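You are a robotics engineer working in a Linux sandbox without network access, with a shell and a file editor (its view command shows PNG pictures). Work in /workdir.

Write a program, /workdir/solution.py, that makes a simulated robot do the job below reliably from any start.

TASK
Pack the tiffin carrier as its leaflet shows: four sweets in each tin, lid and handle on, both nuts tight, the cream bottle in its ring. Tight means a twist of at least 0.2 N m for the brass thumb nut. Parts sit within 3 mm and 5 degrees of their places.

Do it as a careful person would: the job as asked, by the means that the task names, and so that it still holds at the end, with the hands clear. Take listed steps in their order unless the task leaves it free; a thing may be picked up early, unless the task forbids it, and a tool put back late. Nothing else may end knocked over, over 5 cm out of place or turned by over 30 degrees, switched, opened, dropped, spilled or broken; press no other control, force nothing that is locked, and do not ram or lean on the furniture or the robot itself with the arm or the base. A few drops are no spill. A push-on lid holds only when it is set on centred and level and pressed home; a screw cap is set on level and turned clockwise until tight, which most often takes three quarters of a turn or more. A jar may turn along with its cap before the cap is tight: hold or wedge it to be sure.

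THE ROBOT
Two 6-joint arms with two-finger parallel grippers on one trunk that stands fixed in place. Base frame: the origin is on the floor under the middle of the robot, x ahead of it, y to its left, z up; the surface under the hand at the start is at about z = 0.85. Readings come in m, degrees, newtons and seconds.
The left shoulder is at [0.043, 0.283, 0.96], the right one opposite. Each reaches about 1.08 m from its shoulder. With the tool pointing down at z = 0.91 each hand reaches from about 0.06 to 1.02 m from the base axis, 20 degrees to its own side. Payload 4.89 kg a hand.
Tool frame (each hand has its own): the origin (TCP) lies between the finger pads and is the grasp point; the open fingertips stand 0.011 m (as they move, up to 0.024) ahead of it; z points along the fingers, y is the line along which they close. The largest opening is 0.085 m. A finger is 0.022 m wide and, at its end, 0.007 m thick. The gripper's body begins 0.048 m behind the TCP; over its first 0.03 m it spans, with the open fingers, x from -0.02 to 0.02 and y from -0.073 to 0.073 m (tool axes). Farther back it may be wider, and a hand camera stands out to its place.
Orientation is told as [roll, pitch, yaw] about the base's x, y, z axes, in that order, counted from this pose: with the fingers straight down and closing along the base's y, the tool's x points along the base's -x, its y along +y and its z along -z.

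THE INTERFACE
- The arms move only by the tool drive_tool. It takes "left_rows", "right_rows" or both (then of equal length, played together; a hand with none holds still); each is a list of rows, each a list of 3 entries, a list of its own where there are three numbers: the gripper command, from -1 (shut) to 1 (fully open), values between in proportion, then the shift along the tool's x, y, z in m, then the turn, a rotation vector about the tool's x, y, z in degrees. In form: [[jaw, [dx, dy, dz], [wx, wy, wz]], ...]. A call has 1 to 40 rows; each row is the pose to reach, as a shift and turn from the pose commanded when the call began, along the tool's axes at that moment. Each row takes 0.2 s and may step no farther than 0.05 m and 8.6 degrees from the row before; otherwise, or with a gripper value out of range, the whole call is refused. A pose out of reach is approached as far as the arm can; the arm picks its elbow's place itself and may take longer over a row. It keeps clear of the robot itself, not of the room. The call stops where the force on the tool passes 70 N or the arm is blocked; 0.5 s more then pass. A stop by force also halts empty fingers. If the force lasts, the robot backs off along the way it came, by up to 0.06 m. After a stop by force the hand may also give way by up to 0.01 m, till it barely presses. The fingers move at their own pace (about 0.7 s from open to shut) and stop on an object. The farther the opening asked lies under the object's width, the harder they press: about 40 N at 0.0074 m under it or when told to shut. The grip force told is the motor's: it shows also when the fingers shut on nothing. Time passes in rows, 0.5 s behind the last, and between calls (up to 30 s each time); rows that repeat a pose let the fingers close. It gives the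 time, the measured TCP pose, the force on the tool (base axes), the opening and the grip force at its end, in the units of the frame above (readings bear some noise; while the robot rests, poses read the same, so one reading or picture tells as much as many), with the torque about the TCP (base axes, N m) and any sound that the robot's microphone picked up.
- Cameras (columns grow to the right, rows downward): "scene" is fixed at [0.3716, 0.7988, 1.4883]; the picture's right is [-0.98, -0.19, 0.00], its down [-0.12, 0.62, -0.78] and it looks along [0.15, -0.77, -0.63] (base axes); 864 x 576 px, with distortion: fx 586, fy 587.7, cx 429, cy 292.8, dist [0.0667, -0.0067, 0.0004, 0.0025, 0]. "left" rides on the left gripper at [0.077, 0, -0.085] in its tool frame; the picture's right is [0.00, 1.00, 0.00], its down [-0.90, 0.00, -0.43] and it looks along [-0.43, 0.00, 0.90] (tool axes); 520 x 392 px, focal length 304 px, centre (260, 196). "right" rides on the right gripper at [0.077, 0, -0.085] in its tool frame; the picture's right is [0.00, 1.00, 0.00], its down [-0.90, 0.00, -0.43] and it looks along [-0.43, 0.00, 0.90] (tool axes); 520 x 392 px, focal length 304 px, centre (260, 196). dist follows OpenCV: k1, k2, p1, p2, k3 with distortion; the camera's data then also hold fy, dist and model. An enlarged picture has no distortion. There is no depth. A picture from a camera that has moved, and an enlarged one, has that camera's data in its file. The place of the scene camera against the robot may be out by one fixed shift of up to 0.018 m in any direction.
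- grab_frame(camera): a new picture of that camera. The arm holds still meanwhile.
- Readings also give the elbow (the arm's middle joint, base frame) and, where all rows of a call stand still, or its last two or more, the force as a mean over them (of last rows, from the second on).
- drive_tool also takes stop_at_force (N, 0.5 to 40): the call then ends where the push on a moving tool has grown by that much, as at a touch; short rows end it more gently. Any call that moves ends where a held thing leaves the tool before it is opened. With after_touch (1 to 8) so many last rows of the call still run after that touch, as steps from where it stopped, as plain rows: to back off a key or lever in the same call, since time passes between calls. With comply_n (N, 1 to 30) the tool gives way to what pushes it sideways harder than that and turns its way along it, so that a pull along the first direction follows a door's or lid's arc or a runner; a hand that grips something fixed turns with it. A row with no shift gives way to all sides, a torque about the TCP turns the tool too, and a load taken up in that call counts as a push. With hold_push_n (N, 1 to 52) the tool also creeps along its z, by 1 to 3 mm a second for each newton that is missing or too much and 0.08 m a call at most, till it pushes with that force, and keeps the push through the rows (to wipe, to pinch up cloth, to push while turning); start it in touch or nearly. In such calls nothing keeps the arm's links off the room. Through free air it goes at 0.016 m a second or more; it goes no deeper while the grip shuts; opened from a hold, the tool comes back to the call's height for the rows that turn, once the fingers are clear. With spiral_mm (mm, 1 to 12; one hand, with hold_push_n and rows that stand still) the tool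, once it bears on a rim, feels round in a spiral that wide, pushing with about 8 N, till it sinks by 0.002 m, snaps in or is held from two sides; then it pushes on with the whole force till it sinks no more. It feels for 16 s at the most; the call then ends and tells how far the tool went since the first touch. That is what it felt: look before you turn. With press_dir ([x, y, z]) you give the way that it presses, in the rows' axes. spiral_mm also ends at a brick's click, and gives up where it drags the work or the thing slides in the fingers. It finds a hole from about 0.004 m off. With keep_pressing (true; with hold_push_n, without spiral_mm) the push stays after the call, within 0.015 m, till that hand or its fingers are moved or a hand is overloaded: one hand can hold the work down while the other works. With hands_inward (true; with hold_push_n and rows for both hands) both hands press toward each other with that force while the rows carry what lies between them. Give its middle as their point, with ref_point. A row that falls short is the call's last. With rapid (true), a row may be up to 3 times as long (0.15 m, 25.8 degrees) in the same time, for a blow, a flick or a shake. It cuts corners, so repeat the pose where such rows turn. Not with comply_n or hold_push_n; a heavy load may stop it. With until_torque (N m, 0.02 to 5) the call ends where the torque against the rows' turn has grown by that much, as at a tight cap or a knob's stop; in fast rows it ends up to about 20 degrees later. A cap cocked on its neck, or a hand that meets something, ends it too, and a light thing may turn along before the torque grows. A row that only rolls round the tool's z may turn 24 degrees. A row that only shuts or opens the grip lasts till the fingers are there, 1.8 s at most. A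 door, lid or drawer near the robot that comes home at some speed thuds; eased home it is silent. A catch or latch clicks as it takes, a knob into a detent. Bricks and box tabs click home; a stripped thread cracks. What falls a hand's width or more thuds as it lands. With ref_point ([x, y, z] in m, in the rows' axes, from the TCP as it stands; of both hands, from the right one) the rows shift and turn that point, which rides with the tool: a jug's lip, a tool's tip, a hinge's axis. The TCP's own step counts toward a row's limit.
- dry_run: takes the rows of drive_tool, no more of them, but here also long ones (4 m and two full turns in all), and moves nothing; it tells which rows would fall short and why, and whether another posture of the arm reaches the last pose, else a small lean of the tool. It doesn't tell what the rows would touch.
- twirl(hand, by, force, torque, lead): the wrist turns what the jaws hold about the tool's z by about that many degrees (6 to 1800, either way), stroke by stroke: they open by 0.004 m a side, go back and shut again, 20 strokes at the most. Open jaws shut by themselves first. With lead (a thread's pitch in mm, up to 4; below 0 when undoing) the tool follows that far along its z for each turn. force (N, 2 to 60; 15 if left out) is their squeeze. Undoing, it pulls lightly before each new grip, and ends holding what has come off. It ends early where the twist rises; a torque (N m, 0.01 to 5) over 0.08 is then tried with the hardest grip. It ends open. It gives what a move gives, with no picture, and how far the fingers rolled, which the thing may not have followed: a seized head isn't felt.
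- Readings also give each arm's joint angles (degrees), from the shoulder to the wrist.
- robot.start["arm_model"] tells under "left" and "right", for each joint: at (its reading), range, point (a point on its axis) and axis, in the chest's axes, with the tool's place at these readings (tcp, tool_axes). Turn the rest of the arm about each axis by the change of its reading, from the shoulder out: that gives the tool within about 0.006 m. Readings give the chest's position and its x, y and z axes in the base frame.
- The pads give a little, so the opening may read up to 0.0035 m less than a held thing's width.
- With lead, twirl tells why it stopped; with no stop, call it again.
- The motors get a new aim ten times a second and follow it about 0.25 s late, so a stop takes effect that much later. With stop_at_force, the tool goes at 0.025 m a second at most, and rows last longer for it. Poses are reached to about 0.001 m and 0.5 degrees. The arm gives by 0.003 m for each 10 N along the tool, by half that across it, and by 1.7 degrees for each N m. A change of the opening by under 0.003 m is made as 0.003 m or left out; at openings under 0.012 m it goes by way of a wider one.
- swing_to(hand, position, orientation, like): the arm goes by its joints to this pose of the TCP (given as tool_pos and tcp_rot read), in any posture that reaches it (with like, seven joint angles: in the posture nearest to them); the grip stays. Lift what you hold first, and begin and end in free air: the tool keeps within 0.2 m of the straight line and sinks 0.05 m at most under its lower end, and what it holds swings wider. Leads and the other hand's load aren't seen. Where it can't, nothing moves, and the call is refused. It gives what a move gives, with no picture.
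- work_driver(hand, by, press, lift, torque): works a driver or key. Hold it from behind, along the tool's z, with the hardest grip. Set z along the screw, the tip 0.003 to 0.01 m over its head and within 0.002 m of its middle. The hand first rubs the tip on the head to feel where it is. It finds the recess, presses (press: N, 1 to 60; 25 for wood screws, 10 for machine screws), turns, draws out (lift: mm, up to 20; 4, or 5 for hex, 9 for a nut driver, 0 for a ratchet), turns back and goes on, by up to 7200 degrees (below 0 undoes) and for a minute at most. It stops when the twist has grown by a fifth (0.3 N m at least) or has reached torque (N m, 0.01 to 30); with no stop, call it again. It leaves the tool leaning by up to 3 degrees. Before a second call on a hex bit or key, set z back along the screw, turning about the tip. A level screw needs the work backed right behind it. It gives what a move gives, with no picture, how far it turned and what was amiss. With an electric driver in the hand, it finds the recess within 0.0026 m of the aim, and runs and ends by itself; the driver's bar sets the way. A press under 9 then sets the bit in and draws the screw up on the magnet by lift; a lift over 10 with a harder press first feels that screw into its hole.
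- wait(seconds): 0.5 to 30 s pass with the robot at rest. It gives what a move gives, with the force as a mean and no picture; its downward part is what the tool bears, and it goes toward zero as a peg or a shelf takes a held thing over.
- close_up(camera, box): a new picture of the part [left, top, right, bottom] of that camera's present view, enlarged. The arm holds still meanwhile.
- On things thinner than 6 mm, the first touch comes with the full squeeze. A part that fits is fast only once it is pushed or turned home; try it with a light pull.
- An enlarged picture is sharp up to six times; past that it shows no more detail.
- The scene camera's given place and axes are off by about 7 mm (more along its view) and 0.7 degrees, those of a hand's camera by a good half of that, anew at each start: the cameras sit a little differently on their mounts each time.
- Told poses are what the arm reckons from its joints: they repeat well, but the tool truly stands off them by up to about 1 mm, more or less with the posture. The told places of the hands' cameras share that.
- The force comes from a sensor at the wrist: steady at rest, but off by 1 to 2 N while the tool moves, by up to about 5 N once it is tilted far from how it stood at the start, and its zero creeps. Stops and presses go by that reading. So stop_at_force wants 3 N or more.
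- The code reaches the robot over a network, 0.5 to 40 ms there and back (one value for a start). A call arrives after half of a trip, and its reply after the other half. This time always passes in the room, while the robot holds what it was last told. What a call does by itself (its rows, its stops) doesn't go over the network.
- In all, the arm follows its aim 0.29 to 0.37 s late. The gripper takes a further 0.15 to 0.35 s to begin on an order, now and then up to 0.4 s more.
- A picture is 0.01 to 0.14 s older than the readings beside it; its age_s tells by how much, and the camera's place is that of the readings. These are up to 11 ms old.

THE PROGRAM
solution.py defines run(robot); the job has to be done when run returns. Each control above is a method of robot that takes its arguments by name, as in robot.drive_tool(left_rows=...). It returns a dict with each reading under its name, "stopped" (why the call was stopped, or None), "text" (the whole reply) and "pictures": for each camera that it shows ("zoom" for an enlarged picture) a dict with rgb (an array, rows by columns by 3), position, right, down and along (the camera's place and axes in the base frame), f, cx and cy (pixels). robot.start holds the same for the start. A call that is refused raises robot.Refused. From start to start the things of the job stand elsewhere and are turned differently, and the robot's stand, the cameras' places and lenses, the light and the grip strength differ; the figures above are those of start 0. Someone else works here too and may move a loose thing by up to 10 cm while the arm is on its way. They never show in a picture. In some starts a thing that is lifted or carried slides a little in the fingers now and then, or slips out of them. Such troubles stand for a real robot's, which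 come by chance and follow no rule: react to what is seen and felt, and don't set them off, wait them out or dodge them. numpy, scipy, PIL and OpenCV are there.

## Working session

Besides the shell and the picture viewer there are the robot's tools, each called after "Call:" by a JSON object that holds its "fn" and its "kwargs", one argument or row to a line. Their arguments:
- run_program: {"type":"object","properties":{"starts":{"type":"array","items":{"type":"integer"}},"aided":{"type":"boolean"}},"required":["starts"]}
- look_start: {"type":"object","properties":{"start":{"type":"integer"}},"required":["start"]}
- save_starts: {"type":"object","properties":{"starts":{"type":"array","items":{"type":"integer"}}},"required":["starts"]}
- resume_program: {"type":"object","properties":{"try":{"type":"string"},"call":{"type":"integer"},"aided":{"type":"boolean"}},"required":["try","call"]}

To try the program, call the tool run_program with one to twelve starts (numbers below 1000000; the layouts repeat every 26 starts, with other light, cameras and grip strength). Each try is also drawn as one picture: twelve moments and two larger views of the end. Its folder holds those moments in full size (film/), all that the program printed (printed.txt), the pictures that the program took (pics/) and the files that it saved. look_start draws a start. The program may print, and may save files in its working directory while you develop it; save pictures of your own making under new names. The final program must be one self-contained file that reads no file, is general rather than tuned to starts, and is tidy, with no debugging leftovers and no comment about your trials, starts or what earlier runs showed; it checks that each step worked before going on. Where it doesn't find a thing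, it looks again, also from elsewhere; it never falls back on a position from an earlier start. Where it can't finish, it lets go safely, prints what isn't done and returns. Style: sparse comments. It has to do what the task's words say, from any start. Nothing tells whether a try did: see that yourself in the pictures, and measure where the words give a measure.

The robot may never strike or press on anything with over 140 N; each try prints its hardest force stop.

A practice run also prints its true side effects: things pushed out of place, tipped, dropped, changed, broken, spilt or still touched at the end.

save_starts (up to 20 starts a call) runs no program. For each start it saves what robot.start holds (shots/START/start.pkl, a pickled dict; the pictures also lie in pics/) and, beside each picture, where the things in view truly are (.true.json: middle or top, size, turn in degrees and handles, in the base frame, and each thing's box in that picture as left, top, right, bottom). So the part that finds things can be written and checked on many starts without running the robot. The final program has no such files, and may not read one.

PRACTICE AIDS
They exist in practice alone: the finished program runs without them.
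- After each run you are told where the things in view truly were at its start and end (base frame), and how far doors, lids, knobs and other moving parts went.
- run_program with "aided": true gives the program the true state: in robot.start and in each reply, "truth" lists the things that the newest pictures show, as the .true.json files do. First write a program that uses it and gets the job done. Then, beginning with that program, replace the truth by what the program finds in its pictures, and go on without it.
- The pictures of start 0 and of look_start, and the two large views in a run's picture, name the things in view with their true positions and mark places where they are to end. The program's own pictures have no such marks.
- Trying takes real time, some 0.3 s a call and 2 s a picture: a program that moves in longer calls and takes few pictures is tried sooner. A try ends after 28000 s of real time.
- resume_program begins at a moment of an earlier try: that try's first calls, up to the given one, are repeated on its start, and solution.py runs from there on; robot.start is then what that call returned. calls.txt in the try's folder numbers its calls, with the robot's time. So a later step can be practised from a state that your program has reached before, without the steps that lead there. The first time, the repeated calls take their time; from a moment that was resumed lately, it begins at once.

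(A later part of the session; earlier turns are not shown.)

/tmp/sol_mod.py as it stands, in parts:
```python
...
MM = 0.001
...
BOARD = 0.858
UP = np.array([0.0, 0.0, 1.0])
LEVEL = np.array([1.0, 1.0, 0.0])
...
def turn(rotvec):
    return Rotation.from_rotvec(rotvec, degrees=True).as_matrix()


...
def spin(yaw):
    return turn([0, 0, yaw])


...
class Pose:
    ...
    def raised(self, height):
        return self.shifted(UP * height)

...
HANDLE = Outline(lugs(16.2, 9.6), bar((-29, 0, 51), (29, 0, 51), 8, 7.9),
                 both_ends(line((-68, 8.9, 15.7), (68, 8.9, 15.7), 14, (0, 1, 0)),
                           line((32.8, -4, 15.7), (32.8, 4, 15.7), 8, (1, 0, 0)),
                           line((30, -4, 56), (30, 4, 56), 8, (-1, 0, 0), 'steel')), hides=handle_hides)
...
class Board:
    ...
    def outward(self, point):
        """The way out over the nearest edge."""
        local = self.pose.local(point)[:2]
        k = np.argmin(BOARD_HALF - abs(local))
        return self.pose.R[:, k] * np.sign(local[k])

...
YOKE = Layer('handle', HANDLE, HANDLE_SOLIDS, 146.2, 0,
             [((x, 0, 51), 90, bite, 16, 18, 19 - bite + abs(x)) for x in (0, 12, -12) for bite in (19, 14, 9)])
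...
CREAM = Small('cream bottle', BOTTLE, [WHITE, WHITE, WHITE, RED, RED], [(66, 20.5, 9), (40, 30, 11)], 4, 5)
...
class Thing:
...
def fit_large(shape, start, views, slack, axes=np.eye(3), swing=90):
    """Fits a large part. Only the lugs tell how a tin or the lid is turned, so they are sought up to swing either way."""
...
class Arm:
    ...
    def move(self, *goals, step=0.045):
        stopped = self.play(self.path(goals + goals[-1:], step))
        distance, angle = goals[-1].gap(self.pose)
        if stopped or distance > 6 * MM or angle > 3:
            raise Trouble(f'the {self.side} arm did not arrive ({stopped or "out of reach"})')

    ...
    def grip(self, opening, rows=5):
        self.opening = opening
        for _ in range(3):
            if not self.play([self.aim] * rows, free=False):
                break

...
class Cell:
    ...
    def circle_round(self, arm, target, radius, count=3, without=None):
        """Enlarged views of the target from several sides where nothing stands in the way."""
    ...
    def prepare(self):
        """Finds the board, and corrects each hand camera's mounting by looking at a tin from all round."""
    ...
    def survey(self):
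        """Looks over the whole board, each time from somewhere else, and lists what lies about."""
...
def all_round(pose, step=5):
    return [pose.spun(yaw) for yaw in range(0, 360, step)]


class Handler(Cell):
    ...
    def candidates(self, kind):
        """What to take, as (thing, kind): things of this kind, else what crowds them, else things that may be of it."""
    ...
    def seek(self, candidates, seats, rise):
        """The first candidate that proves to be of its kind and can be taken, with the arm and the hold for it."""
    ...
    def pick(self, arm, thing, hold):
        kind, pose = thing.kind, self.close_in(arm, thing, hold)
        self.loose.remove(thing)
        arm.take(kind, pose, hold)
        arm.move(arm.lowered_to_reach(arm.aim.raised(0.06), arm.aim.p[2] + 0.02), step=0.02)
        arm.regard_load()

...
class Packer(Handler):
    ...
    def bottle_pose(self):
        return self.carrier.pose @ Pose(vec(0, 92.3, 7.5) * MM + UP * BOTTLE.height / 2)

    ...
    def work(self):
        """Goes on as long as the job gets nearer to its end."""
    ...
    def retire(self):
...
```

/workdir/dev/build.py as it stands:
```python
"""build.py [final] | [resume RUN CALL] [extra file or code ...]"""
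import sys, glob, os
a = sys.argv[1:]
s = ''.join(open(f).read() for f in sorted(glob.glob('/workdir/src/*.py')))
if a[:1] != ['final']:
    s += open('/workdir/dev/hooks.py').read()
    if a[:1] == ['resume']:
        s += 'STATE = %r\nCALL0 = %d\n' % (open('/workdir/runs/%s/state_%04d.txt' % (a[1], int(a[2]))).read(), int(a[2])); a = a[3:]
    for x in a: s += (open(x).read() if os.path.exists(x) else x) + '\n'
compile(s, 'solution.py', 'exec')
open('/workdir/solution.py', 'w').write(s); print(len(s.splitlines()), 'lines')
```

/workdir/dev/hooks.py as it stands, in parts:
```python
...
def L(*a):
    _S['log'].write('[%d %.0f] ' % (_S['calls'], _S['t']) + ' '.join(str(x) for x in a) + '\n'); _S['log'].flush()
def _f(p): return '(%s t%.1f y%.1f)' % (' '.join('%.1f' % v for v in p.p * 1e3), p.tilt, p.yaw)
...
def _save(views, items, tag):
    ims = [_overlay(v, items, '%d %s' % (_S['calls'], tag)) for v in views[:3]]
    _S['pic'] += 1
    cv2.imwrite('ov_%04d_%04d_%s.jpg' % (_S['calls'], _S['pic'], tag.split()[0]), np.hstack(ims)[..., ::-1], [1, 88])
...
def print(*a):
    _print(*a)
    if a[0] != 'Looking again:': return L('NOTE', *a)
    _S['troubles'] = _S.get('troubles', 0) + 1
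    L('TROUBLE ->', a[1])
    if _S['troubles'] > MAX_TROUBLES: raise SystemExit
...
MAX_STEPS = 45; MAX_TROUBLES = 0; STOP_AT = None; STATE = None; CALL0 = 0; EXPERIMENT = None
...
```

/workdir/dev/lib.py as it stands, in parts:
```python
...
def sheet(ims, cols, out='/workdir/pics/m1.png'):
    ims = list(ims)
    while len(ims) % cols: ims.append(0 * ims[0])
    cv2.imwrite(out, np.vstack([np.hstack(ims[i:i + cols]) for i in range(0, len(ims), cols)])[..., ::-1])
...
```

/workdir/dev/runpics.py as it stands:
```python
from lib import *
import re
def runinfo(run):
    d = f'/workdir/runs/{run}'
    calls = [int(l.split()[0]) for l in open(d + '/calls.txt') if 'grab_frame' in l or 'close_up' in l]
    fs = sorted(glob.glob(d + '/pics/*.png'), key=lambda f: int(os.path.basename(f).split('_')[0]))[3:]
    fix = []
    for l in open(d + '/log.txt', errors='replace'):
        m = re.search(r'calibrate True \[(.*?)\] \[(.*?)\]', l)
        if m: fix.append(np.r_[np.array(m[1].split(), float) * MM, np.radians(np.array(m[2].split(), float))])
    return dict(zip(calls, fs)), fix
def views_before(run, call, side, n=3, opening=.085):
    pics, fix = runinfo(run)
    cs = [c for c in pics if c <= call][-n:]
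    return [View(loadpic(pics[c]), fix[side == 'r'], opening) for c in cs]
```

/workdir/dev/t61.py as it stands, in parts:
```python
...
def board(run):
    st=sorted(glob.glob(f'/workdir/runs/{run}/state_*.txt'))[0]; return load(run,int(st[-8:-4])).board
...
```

View /workdir/pics/m1.png

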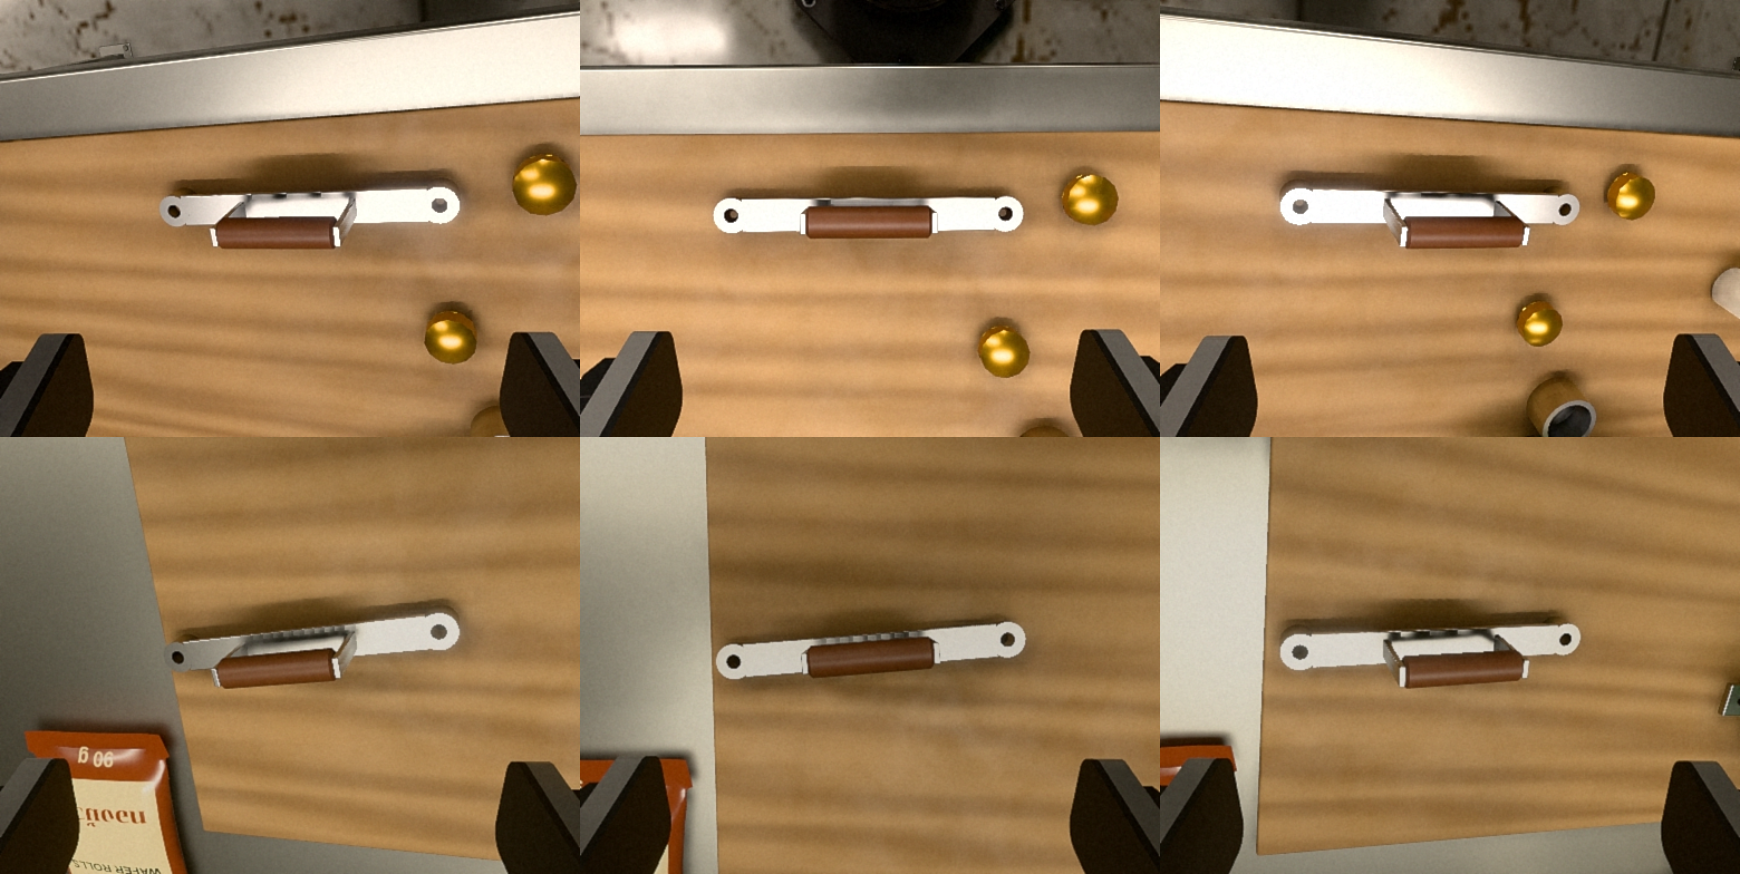

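```bash
cd /workdir; cat > dev/exp_drop.py <<'E'
def _drop(p, kind, tip):
    seats = all_round(p.carrier.pose.raised(0.15), 180)
    arm, thing, hold = p.seek(p.candidates(kind), seats, 0.01)
    p.pick(arm, thing, hold)
    load = arm.pose @ arm.load.pose
    R = turn(tip(load))
    arm.move(Pose(arm.aim.p, R @ arm.aim.R))
    L('DROP', kind.name, _f(arm.pose @ arm.load.pose))
    arm.grip(60 * MM); arm.load = None
    arm.robot.wait(seconds=2)
    arm.move(arm.aim.raised(0.05))
    views = p.circle_round(arm, load.p * LEVEL + UP * 0.87, 0.12)
    L('VIEWS', arm.side)
    _save(views, [], 'dropped')
    return arm, views, load

def EXPERIMENT(robot):
    p = Packer(robot)
    p.prepare(); p.survey()
    for tip in (2, 20):
        arm, views, load = _drop(p, YOKE, lambda load: load.R[:, 0] * tip)
        pose, share = fit_large(HANDLE, Pose(load.p * LEVEL + UP * BOARD, spin(load.yaw)), views, (6, 6, 2, 2, 2, 6))
        if share < 0.7: break
        p.loose.append(Thing(YOKE, pose))
    _drop(p, CREAM, lambda load: -np.cross(UP, p.board.outward(load.p)) * 4)
    Packer.next_step = lambda s: (CREAM, all_round(s.bottle_pose(), 15), 35 * MM, s.put_bottle)
    Packer.missing = lambda s: ['bottle'] * (s.carrier.bottle is None)
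    p.work(); p.retire()
MAX_TROUBLES = 2; MAX_STEPS = 6
E
python3 dev/build.py dev/exp_drop.py
```

```text
2072 lines
```

Call:
{"fn": "run_program", "kwargs": {
  "starts": [250,243,234,239]
}}

```text
start 250: the program ran to its end; ended at 312 s after 358 calls; force stops 0; side effects: none; picture: runs/043_start250/film.png
truly, at the start (base frame, m): tiffin frame middle [0.653, 0.023, 0.945], turned -92.0 degrees; green tiffin tin middle [0.659, 0.368, 0.882], turned 178.0 degrees; coconut pudding middle [0.601, -0.392, 0.865], turned 174.0 degrees; coconut pudding middle [0.558, -0.306, 0.868], turned 119.0 degrees; coconut pudding middle [0.502, -0.158, 0.868], turned -19.0 degrees; coconut pudding middle [0.519, 0.051, 0.868], turned 159.0 degrees; yellow tiffin tin middle [0.62, 0.205, 0.882], turned 0.0 degrees; golden yolk sweet middle [0.573, -0.237, 0.871], turned 101.0 degrees; golden yolk sweet middle [0.631, -0.247, 0.871], turned 107.0 degrees; golden yolk sweet middle [0.631, -0.181, 0.871], turned 124.0 degrees; golden yolk sweet middle [0.631, -0.115, 0.871], turned 141.0 degrees; pink tiffin tin middle [0.458, -0.285, 0.882], turned -90.0 degrees; flower dumpling middle [0.368, -0.153, 0.865], turned 97.0 degrees; flower dumpling middle [0.695, -0.247, 0.871], turned 107.0 degrees; flower dumpling middle [0.695, -0.181, 0.871], turned 124.0 degrees; flower dumpling middle [0.733, -0.122, 0.867], turned 40.0 degrees
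truly, at the end (base frame, m): tiffin frame middle [0.653, 0.023, 0.945], turned -92.0 degrees; green tiffin tin middle [0.659, 0.368, 0.882], turned 178.0 degrees; coconut pudding middle [0.601, -0.392, 0.865], turned 174.0 degrees; coconut pudding middle [0.558, -0.306, 0.868], turned 119.0 degrees; coconut pudding middle [0.502, -0.158, 0.868], turned -19.0 degrees; coconut pudding middle [0.519, 0.051, 0.868], turned 159.0 degrees; yellow tiffin tin middle [0.62, 0.205, 0.882], turned 0.0 degrees; golden yolk sweet middle [0.573, -0.237, 0.871], turned 101.0 degrees; golden yolk sweet middle [0.631, -0.181, 0.871], turned 124.0 degrees; golden yolk sweet middle [0.631, -0.115, 0.871], turned 141.0 degrees; pink tiffin tin middle [0.458, -0.285, 0.882], turned -90.0 degrees; flower dumpling middle [0.368, -0.153, 0.865], turned 97.0 degrees; flower dumpling middle [0.733, -0.122, 0.867], turned 40.0 degrees; blue tiffin lid middle [0.454, 0.331, 0.869], turned -93.0 degrees; tiffin handle middle [0.391, -0.079, 0.864], turned -91.0 degrees; little cream bottle middle [0.584, 0.025, 0.901], turned 43.0 degrees

start 243: the program ran to its end; ended at 545 s after 665 calls; force stops 0; side effects: pinto cream on the floor; picture: runs/043_start243/film.png
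truly, at the start (base frame, m): tiffin frame middle [0.691, -0.12, 0.945], turned -90.0 degrees; green tiffin tin middle [0.809, 0.239, 0.882], turned -20.0 degrees; coconut pudding middle [0.514, -0.368, 0.868], turned 162.0 degrees; coconut pudding middle [0.817, -0.475, 0.868], turned 97.0 degrees; coconut pudding middle [0.569, -0.069, 0.868], turned 72.0 degrees; coconut pudding middle [0.642, -0.248, 0.868], turned 161.0 degrees; yellow tiffin tin middle [0.72, 0.055, 0.882], turned 0.0 degrees; golden yolk sweet middle [0.461, -0.254, 0.865], turned -67.0 degrees; golden yolk sweet middle [0.731, -0.397, 0.871], turned 107.0 degrees; golden yolk sweet middle [0.704, -0.239, 0.871], turned -171.0 degrees; golden yolk sweet middle [0.779, -0.252, 0.871], turned 154.0 degrees; pink tiffin tin middle [0.527, -0.503, 0.882], turned 112.0 degrees; flower dumpling middle [0.761, -0.463, 0.871], turned -122.0 degrees; flower dumpling middle [0.866, -0.418, 0.863], turned 14.0 degrees; flower dumpling middle [0.833, -0.326, 0.867], turned -95.0 degrees; flower dumpling middle [0.844, -0.276, 0.863], turned 0.0 degrees
truly, at the end (base frame, m): tiffin frame middle [0.691, -0.12, 0.945], turned -90.0 degrees; green tiffin tin middle [0.809, 0.239, 0.882], turned -20.0 degrees; coconut pudding middle [0.817, -0.475, 0.868], turned 97.0 degrees; coconut pudding middle [0.569, -0.069, 0.868], turned 72.0 degrees; coconut pudding middle [0.642, -0.248, 0.868], turned 161.0 degrees; yellow tiffin tin middle [0.72, 0.055, 0.882], turned 0.0 degrees; golden yolk sweet middle [0.731, -0.397, 0.871], turned 107.0 degrees; golden yolk sweet middle [0.704, -0.239, 0.871], turned -171.0 degrees; golden yolk sweet middle [0.779, -0.252, 0.871], turned 154.0 degrees; pink tiffin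 tin middle [0.527, -0.503, 0.882], turned 112.0 degrees; flower dumpling middle [0.761, -0.463, 0.871], turned -122.0 degrees; flower dumpling middle [0.866, -0.418, 0.863], turned 14.0 degrees; flower dumpling middle [0.833, -0.326, 0.867], turned -95.0 degrees; flower dumpling middle [0.844, -0.276, 0.863], turned 0.0 degrees; blue tiffin lid middle [0.575, 0.259, 0.869], turned 144.0 degrees; tiffin handle middle [0.673, -0.43, 0.887], turned 97.0 degrees
Looking again: the next part was not found where it can be taken
Looking again: the next part was not found where it can be taken
Looking again: the next part was not found where it can be taken

start 234: the program ran to its end; ended at 404 s after 403 calls; force stops 0; side effects: none; picture: runs/043_start234/film.png
truly, at the start (base frame, m): tiffin frame middle [0.641, -0.02, 0.945], turned -90.0 degrees; green tiffin tin middle [0.745, 0.326, 0.882], turned -3.0 degrees; coconut pudding middle [0.753, -0.393, 0.868], turned 162.0 degrees; coconut pudding middle [0.627, -0.43, 0.864], turned 136.0 degrees; coconut pudding middle [0.558, -0.153, 0.868], turned 10.0 degrees; coconut pudding middle [0.433, -0.014, 0.865], turned -98.0 degrees; yellow tiffin tin middle [0.67, 0.155, 0.882], turned 0.0 degrees; golden yolk sweet middle [0.681, -0.363, 0.871], turned 90.0 degrees; golden yolk sweet middle [0.656, -0.291, 0.871], turned -108.0 degrees; golden yolk sweet middle [0.784, -0.245, 0.867], turned -84.0 degrees; golden yolk sweet middle [0.686, -0.214, 0.871], turned 31.0 degrees; pink tiffin tin middle [0.495, -0.359, 0.882], turned 90.0 degrees; flower dumpling middle [0.578, -0.233, 0.871], turned -159.0 degrees; flower dumpling middle [0.728, -0.278, 0.871], turned 89.0 degrees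; flower dumpling middle [0.788, -0.104, 0.863], turned -104.0 degrees; flower dumpling middle [0.745, -0.165, 0.871], turned 141.0 degrees
truly, at the end (base frame, m): tiffin frame middle [0.641, -0.02, 0.945], turned -90.0 degrees; green tiffin tin middle [0.745, 0.326, 0.882], turned -3.0 degrees; coconut pudding middle [0.753, -0.393, 0.868], turned 162.0 degrees; coconut pudding middle [0.627, -0.43, 0.864], turned 136.0 degrees; coconut pudding middle [0.558, -0.153, 0.868], turned 10.0 degrees; coconut pudding middle [0.433, -0.014, 0.865], turned -98.0 degrees; yellow tiffin tin middle [0.67, 0.155, 0.882], turned 0.0 degrees; golden yolk sweet middle [0.681, -0.363, 0.871], turned 90.0 degrees; golden yolk sweet middle [0.656, -0.291, 0.871], turned -108.0 degrees; golden yolk sweet middle [0.784, -0.245, 0.867], turned -84.0 degrees; pink tiffin tin middle [0.495, -0.359, 0.882], turned 90.0 degrees; flower dumpling middle [0.578, -0.233, 0.871], turned -159.0 degrees; flower dumpling middle [0.728, -0.278, 0.871], turned 89.0 degrees; blue tiffin lid middle [0.466, 0.354, 0.869], turned -80.0 degrees; tiffin handle middle [0.441, -0.132, 0.864], turned -91.0 degrees; little cream bottle middle [0.573, -0.02, 0.901], turned -180.0 degrees

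start 239: the program ran to its end; ended at 307 s after 365 calls; force stops 0; side effects: none; picture: runs/043_start239/film.png
truly, at the start (base frame, m): tiffin frame middle [0.591, -0.07, 0.945], turned -90.0 degrees; green tiffin tin middle [0.614, 0.291, 0.882], turned -80.0 degrees; coconut pudding middle [0.702, -0.42, 0.868], turned 78.0 degrees; coconut pudding middle [0.553, -0.354, 0.868], turned 77.0 degrees; coconut pudding middle [0.484, -0.278, 0.868], turned -165.0 degrees; coconut pudding middle [0.515, -0.216, 0.868], turned 37.0 degrees; yellow tiffin tin middle [0.62, 0.105, 0.882], turned 0.0 degrees; golden yolk sweet middle [0.631, -0.413, 0.871], turned 90.0 degrees; golden yolk sweet middle [0.631, -0.347, 0.871], turned 107.0 degrees; golden yolk sweet middle [0.734, -0.133, 0.867], turned 65.0 degrees; golden yolk sweet middle [0.615, -0.194, 0.871], turned -76.0 degrees; pink tiffin tin middle [0.443, -0.454, 0.882], turned -87.0 degrees; flower dumpling middle [0.543, -0.466, 0.871], turned 162.0 degrees; flower dumpling middle [0.765, -0.356, 0.863], turned 105.0 degrees; flower dumpling middle [0.695, -0.281, 0.871], turned 124.0 degrees; flower dumpling middle [0.714, -0.216, 0.871], turned -4.0 degrees
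truly, at the end (base frame, m): tiffin frame middle [0.591, -0.07, 0.945], turned -90.0 degrees; green tiffin tin middle [0.614, 0.291, 0.882], turned -79.0 degrees; coconut pudding middle [0.702, -0.42, 0.868], turned 78.0 degrees; coconut pudding middle [0.553, -0.354, 0.868], turned 77.0 degrees; coconut pudding middle [0.484, -0.278, 0.868], turned -164.0 degrees; coconut pudding middle [0.515, -0.216, 0.868], turned 37.0 degrees; yellow tiffin tin middle [0.62, 0.105, 0.882], turned 0.0 degrees; golden yolk sweet middle [0.631, -0.413, 0.871], turned 90.0 degrees; golden yolk sweet middle [0.631, -0.347, 0.871], turned 107.0 degrees; golden yolk sweet middle [0.734, -0.133, 0.867], turned 65.0 degrees; golden yolk sweet middle [0.615, -0.194, 0.871], turned -75.0 degrees; pink tiffin tin middle [0.443, -0.454, 0.882], turned -87.0 degrees; flower dumpling middle [0.543, -0.466, 0.871], turned 162.0 degrees; flower dumpling middle [0.765, -0.356, 0.863], turned 105.0 degrees; flower dumpling middle [0.695, -0.281, 0.871], turned 124.0 degrees; flower dumpling middle [0.714, -0.216, 0.871], turned -4.0 degrees
```

```bash
cd /workdir; for s in 250 243 234 239; do echo "== $s"; grep -E "DROP|STEP|seek|set_aside|TROUBLE|trouble|survey|check_bottle" runs/043_start$s/log.txt | cut -c1-210; done; python3 - <<'E'
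import glob, cv2, numpy as np
rows=[]
for s in (250,243,234,239):
    fs=sorted(glob.glob(f'/workdir/runs/043_start{s}/ov_*dropped.jpg'))
    ims=[cv2.imread(f) for f in fs]
    print(s,len(ims))
    ims=[cv2.resize(i,None,fx=0.62,fy=0.62,interpolation=cv2.INTER_AREA) for i in ims]
    r=np.hstack(ims); rows.append(r)
w=max(r.shape[1] for r in rows)
cv2.imwrite('/workdir/pics/m1.png',np.vstack([np.pad(r,((0,0),(0,w-r.shape[1]),(0,0))) for r in rows]))
E
```

```text
== 250
[127 69] survey coc 54 50 46 30/86 | gol 51 48 47 46 23 20 | flo 60/24 58 56 37/87 | thu 61 55 | cre 70 26/86 | gre 100 | yel 100 | pin 100 | lid 100 | han 100 cpu 44.6
[144 111] seek left handle (435.4 -80.0 857.7 t0.1 y89.9) hold [435. -80. 914.] yaw -90 lean [ 0. -0.  0.] cpu 0.5
[151 123] DROP handle (433.4 -79.9 917.6 t2.2 y90.4)
[179 148] seek left handle (434.9 -80.2 857.5 t0.1 y89.4) hold [435. -80. 913.] yaw -91 lean [ 0. -0.  0.] cpu 0.4
[186 161] DROP handle (415.8 -80.0 920.6 t19.8 y89.6)
[210 187] seek left cream bottle (498.6 152.0 895.2 t0.2 y-0.0) hold [499. 152. 940.] yaw -50 lean [0. 0. 0.] cpu 1.8
[218 199] DROP cream bottle (495.0 152.2 955.0 t3.8 y-0.0)
[318 233] survey coc 58 57 52 44/83 | gol 53 47 45 43 | flo 58/23 55 54 49/84 | thu 59 58 | cre 66 | gre 100 | yel 100 | pin 100 | lid 100 cpu 40.7
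[318 233] === STEP cream bottle
[333 277] seek left cream bottle (495.8 152.5 895.2 t0.0 y-0.0) hold [496. 153. 939.] yaw -50 lean [0. 0. 0.] cpu 2.1
[357 308]  guess check_bottle cream bottle (585.0 24.9 901.7 t0.8 y88.0) moved [-0.7 -0.1 -0.1] score 0.59 
== 243
[132 66] survey coc 61 61 56 52 | gol 47 46 45 39/83 21/88 21/22 | flo 59/24 55 46 44 | thu 60 40/85 | cre 73 24/89 | gre 100 | yel 100 | pin 100 | lid 100 | han 100 cpu 40.1
[145 110] seek right handle (677.3 -427.6 858.8 t0.5 y94.8) hold [ 677. -428.  915.] yaw -85 lean [ 0. -0.  0.] cpu 0.4
[152 122] DROP handle (675.6 -427.6 916.5 t1.7 y94.8)
[173 146] seek right handle (676.8 -428.0 858.6 t0.3 y96.1) hold [ 676. -428.  914.] yaw -84 lean [ 0. -0.  0.] cpu 0.4
[180 158] DROP handle (657.1 -429.9 921.9 t20.5 y96.2)
[201 182] seek right cream bottle (509.6 45.7 895.6 t0.1 y-0.0) hold [509.  46. 940.] yaw 30 lean [0. 0. 0.] cpu 2.1
[209 194] DROP cream bottle (506.3 45.6 955.7 t4.0 y0.0)
[308 226] survey coc 59 57 56 54 | gol 48 45 43 39/85 | flo 61/23 55 48 47 | thu 63 35/86 | cre 24/87 20/86 | gre 100 | yel 100 | pin 100 | lid 100 | han 100 cpu 37.7
[315 264]  guess check_bottle cream bottle (623.4 -119.4 902.0 t0.0 y90.1) moved [0. 0. 0.] score 0.00 
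[315 264] === STEP cream bottle
[367 317] trouble in seek the next part was not found where it can be taken
[367 317] TROUBLE -> the next part was not found where it can be taken
[460 340] survey coc 59 58 56 52 | gol 49 44 43 37/83 | flo 61/23 52 51 48 | thu 61 39/83 | cre  | gre 100 | yel 100 | pin 100 | lid 100 | han 100 cpu 35.8
[466 375]  guess check_bottle cream bottle (623.3 -119.8 902.0 t0.0 y90.0) moved [0. 0. 0.] score 0.00 
[466 375] === STEP cream bottle
[515 430] trouble in seek the next part was not found where it can be taken
[515 430] TROUBLE -> the next part was not found where it can be taken
[608 452] survey coc 61 59 58 52 | gol 49 45 44 40/83 21/22 | flo 60/24 56 47 45 | thu 62 40/84 | cre 23/82 | gre 100 | yel 100 | pin 100 | lid 100 | han 100 cpu 33.9
[615 490]  guess check_bottle cream bottle (623.5 -119.9 902.0 t0.0 y90.2) moved [0. 0. 0.] score 0.00 
[615 490] === STEP cream bottle
[665 545] trouble in seek the next part was not found where it can be taken
[665 545] TROUBLE -> the next part was not found where it can be taken
== 234
[129 68] survey coc 64/24 64/26 54 53 | gol 52 46 43/25 43 20/91 | flo 55 55 54 38 | thu 53 23/49 | cre 58 25/90 | gre 100 | yel 100 | pin 100 | lid 100 | han 100 cpu 42.9
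[143 112] seek right handle (486.4 -129.7 858.1 t0.2 y90.0) hold [ 486. -130.  914.] yaw 90 lean [-0. -0.  0.] cpu 0.5
[150 124] DROP handle (483.5 -128.7 918.9 t2.0 y90.0)
[171 148] seek right handle (485.5 -129.2 858.3 t0.1 y89.9) hold [ 485. -129.  914.] yaw 90 lean [-0. -0.  0.] cpu 0.4
[178 160] DROP handle (466.2 -128.8 922.1 t19.6 y89.9)
[202 189] seek left cream bottle (614.7 262.4 895.6 t0.1 y-0.0) hold [615. 262. 940.] yaw -30 lean [0. 0. 0.] cpu 1.9
[210 201] DROP cream bottle (614.5 265.1 956.9 t4.1 y-0.5)
[308 233] survey coc 68/25 61/26 60 55 | gol 51/22 50 49 48 29/85 27/98 | flo 58 57 52 41 | thu 61 | cre 61/89 22/87 | gre 100 | yel 100 | pin 100 | lid 100 cpu 39.2
[308 233] === STEP cream bottle
[323 277] seek left cream bottle (615.4 314.0 872.9 t88.3 y-0.1) hold [615. 314. 885.] yaw -90 lean [15. -0.  0.] cpu 23.9
[336 317] set_aside (519.7 79.8 874.3 t86.0 y-0.1) cpu 1.3
[336 317] === STEP cream bottle
[350 330] seek left cream bottle (521.1 80.2 873.4 t87.8 y0.4) hold [521.  89. 886.] yaw -90 lean [-45.  -0.   0.] cpu 2.2
[364 355] set_aside (520.0 80.3 893.3 t0.1 y-30.0) cpu 0.2
[364 355] === STEP cream bottle
[378 369] seek left cream bottle (519.0 80.3 895.1 t0.2 y-0.0) hold [519.  80. 939.] yaw -50 lean [0. 0. 0.] cpu 2.1
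[402 400]  guess check_bottle cream bottle (572.2 -19.0 901.5 t0.1 y90.1) moved [-0.5  0.4 -0.4] score 0.50 
== 239
[129 64] survey coc 54 53 52 50 | gol 45 43 43 42/23 25/87 | flo 57 48 46 45 | thu 62 59 | cre 75 25/91 | gre 100 | yel 100 | pin 100 | lid 100 | han 100 cpu 40.7
[144 108] seek right handle (436.2 -181.5 858.7 t0.2 y89.8) hold [ 436. -181.  915.] yaw 90 lean [-0. -0.  0.] cpu 0.4
[152 120] DROP handle (434.0 -180.2 919.0 t2.2 y89.9)
[175 144] seek right handle (436.4 -181.5 858.4 t0.3 y89.9) hold [ 436. -181.  914.] yaw 90 lean [-0. -0.  0.] cpu 0.4
[183 157] DROP handle (417.0 -180.6 923.1 t20.4 y89.5)
[211 185] seek left cream bottle (419.9 107.9 895.6 t0.2 y-0.0) hold [420. 108. 940.] yaw -60 lean [0. 0. 0.] cpu 2.1
[219 197] DROP cream bottle (416.9 106.9 955.3 t3.9 y-0.0)
[322 228] survey coc 57 55 52 52 | gol 47 46 46/22 44/87 38 25 21/79 | flo 54 50 47 44 | thu 64 60 | cre 71 24/87 | gre 100 | yel 100 | pin 100 | lid 100 cpu 39.0
[322 228] === STEP cream bottle
[340 272] seek left cream bottle (417.5 108.5 895.4 t0.2 y-0.0) hold [417. 108. 940.] yaw -60 lean [0. 0. 0.] cpu 2.2
[364 303]  guess check_bottle cream bottle (523.7 -69.1 901.9 t0.1 y90.1) moved [-0.4  1.5 -0. ] score 0.48 
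250 3
243 3
234 3
239 3
```

View /workdir/pics/m1.png

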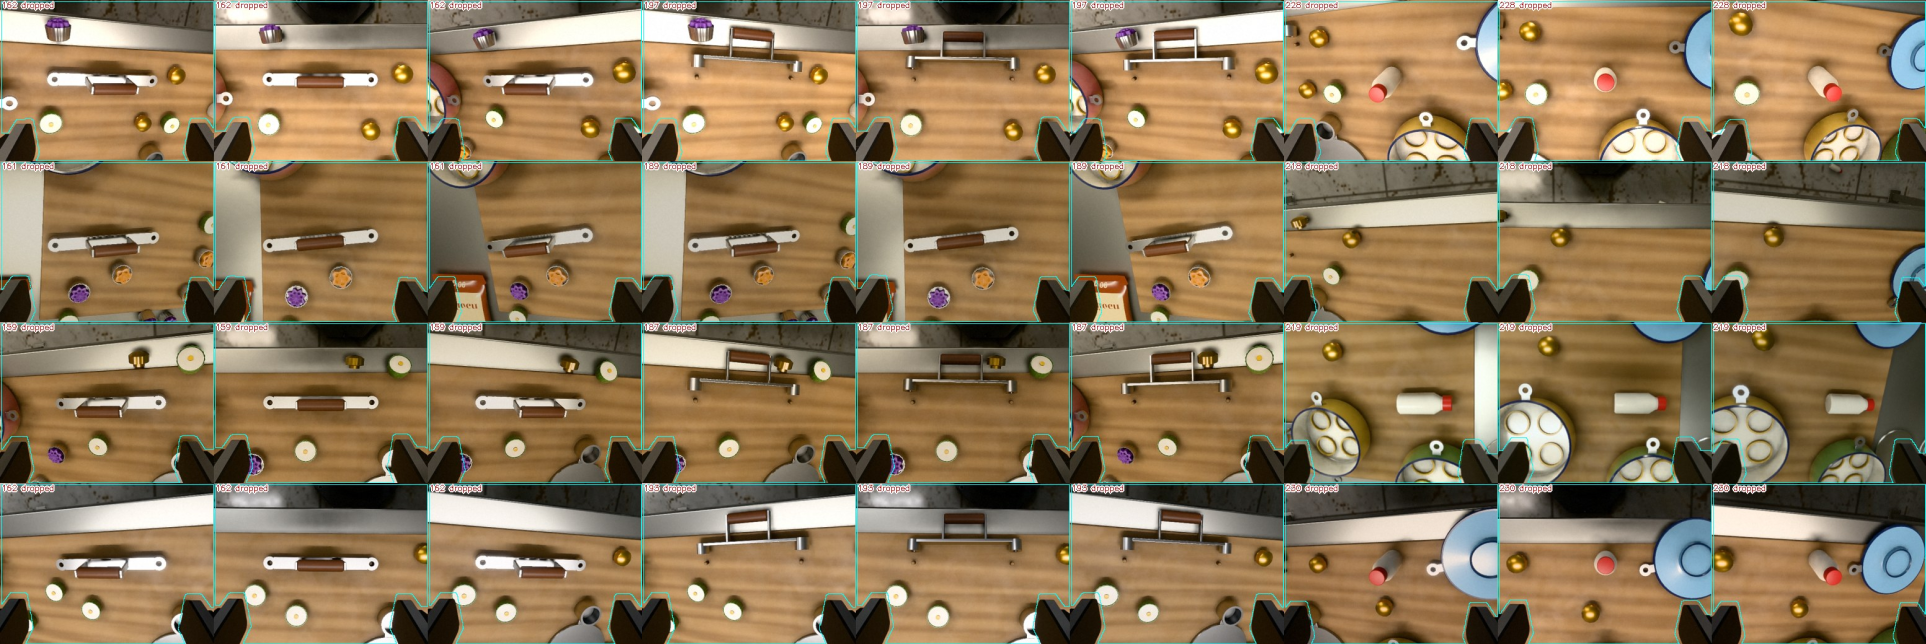

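```bash
cd /workdir/dev; export OMP_NUM_THREADS=1 OPENBLAS_NUM_THREADS=1; grep VIEWS ../runs/043_start{250,234,239}/log.txt; python3 - <<'E'
from runpics import *
ims=[]
for run,call,side in (('043_start250',197,'l'),('043_start234',187,'r'),('043_start239',193,'r')):
    for v in views_before(run,call,side,3): ims.append(cv2.resize(v.rgb[20:220,100:420],None,fx=2,fy=2,interpolation=cv2.INTER_CUBIC)); print(v.rgb.shape)
sheet(ims,3)
E
```

```text
../runs/043_start250/log.txt:[162 137] VIEWS left
../runs/043_start250/log.txt:[197 175] VIEWS left
../runs/043_start250/log.txt:[228 211] VIEWS left
../runs/043_start234/log.txt:[159 137] VIEWS right
../runs/043_start234/log.txt:[187 173] VIEWS right
../runs/043_start234/log.txt:[219 212] VIEWS left
../runs/043_start239/log.txt:[162 133] VIEWS right
../runs/043_start239/log.txt:[193 170] VIEWS right
../runs/043_start239/log.txt:[230 209] VIEWS left
(392, 520, 3)
(392, 520, 3)
(392, 520, 3)
(392, 520, 3)
(392, 520, 3)
(392, 520, 3)
(392, 520, 3)
(392, 520, 3)
(392, 520, 3)
```

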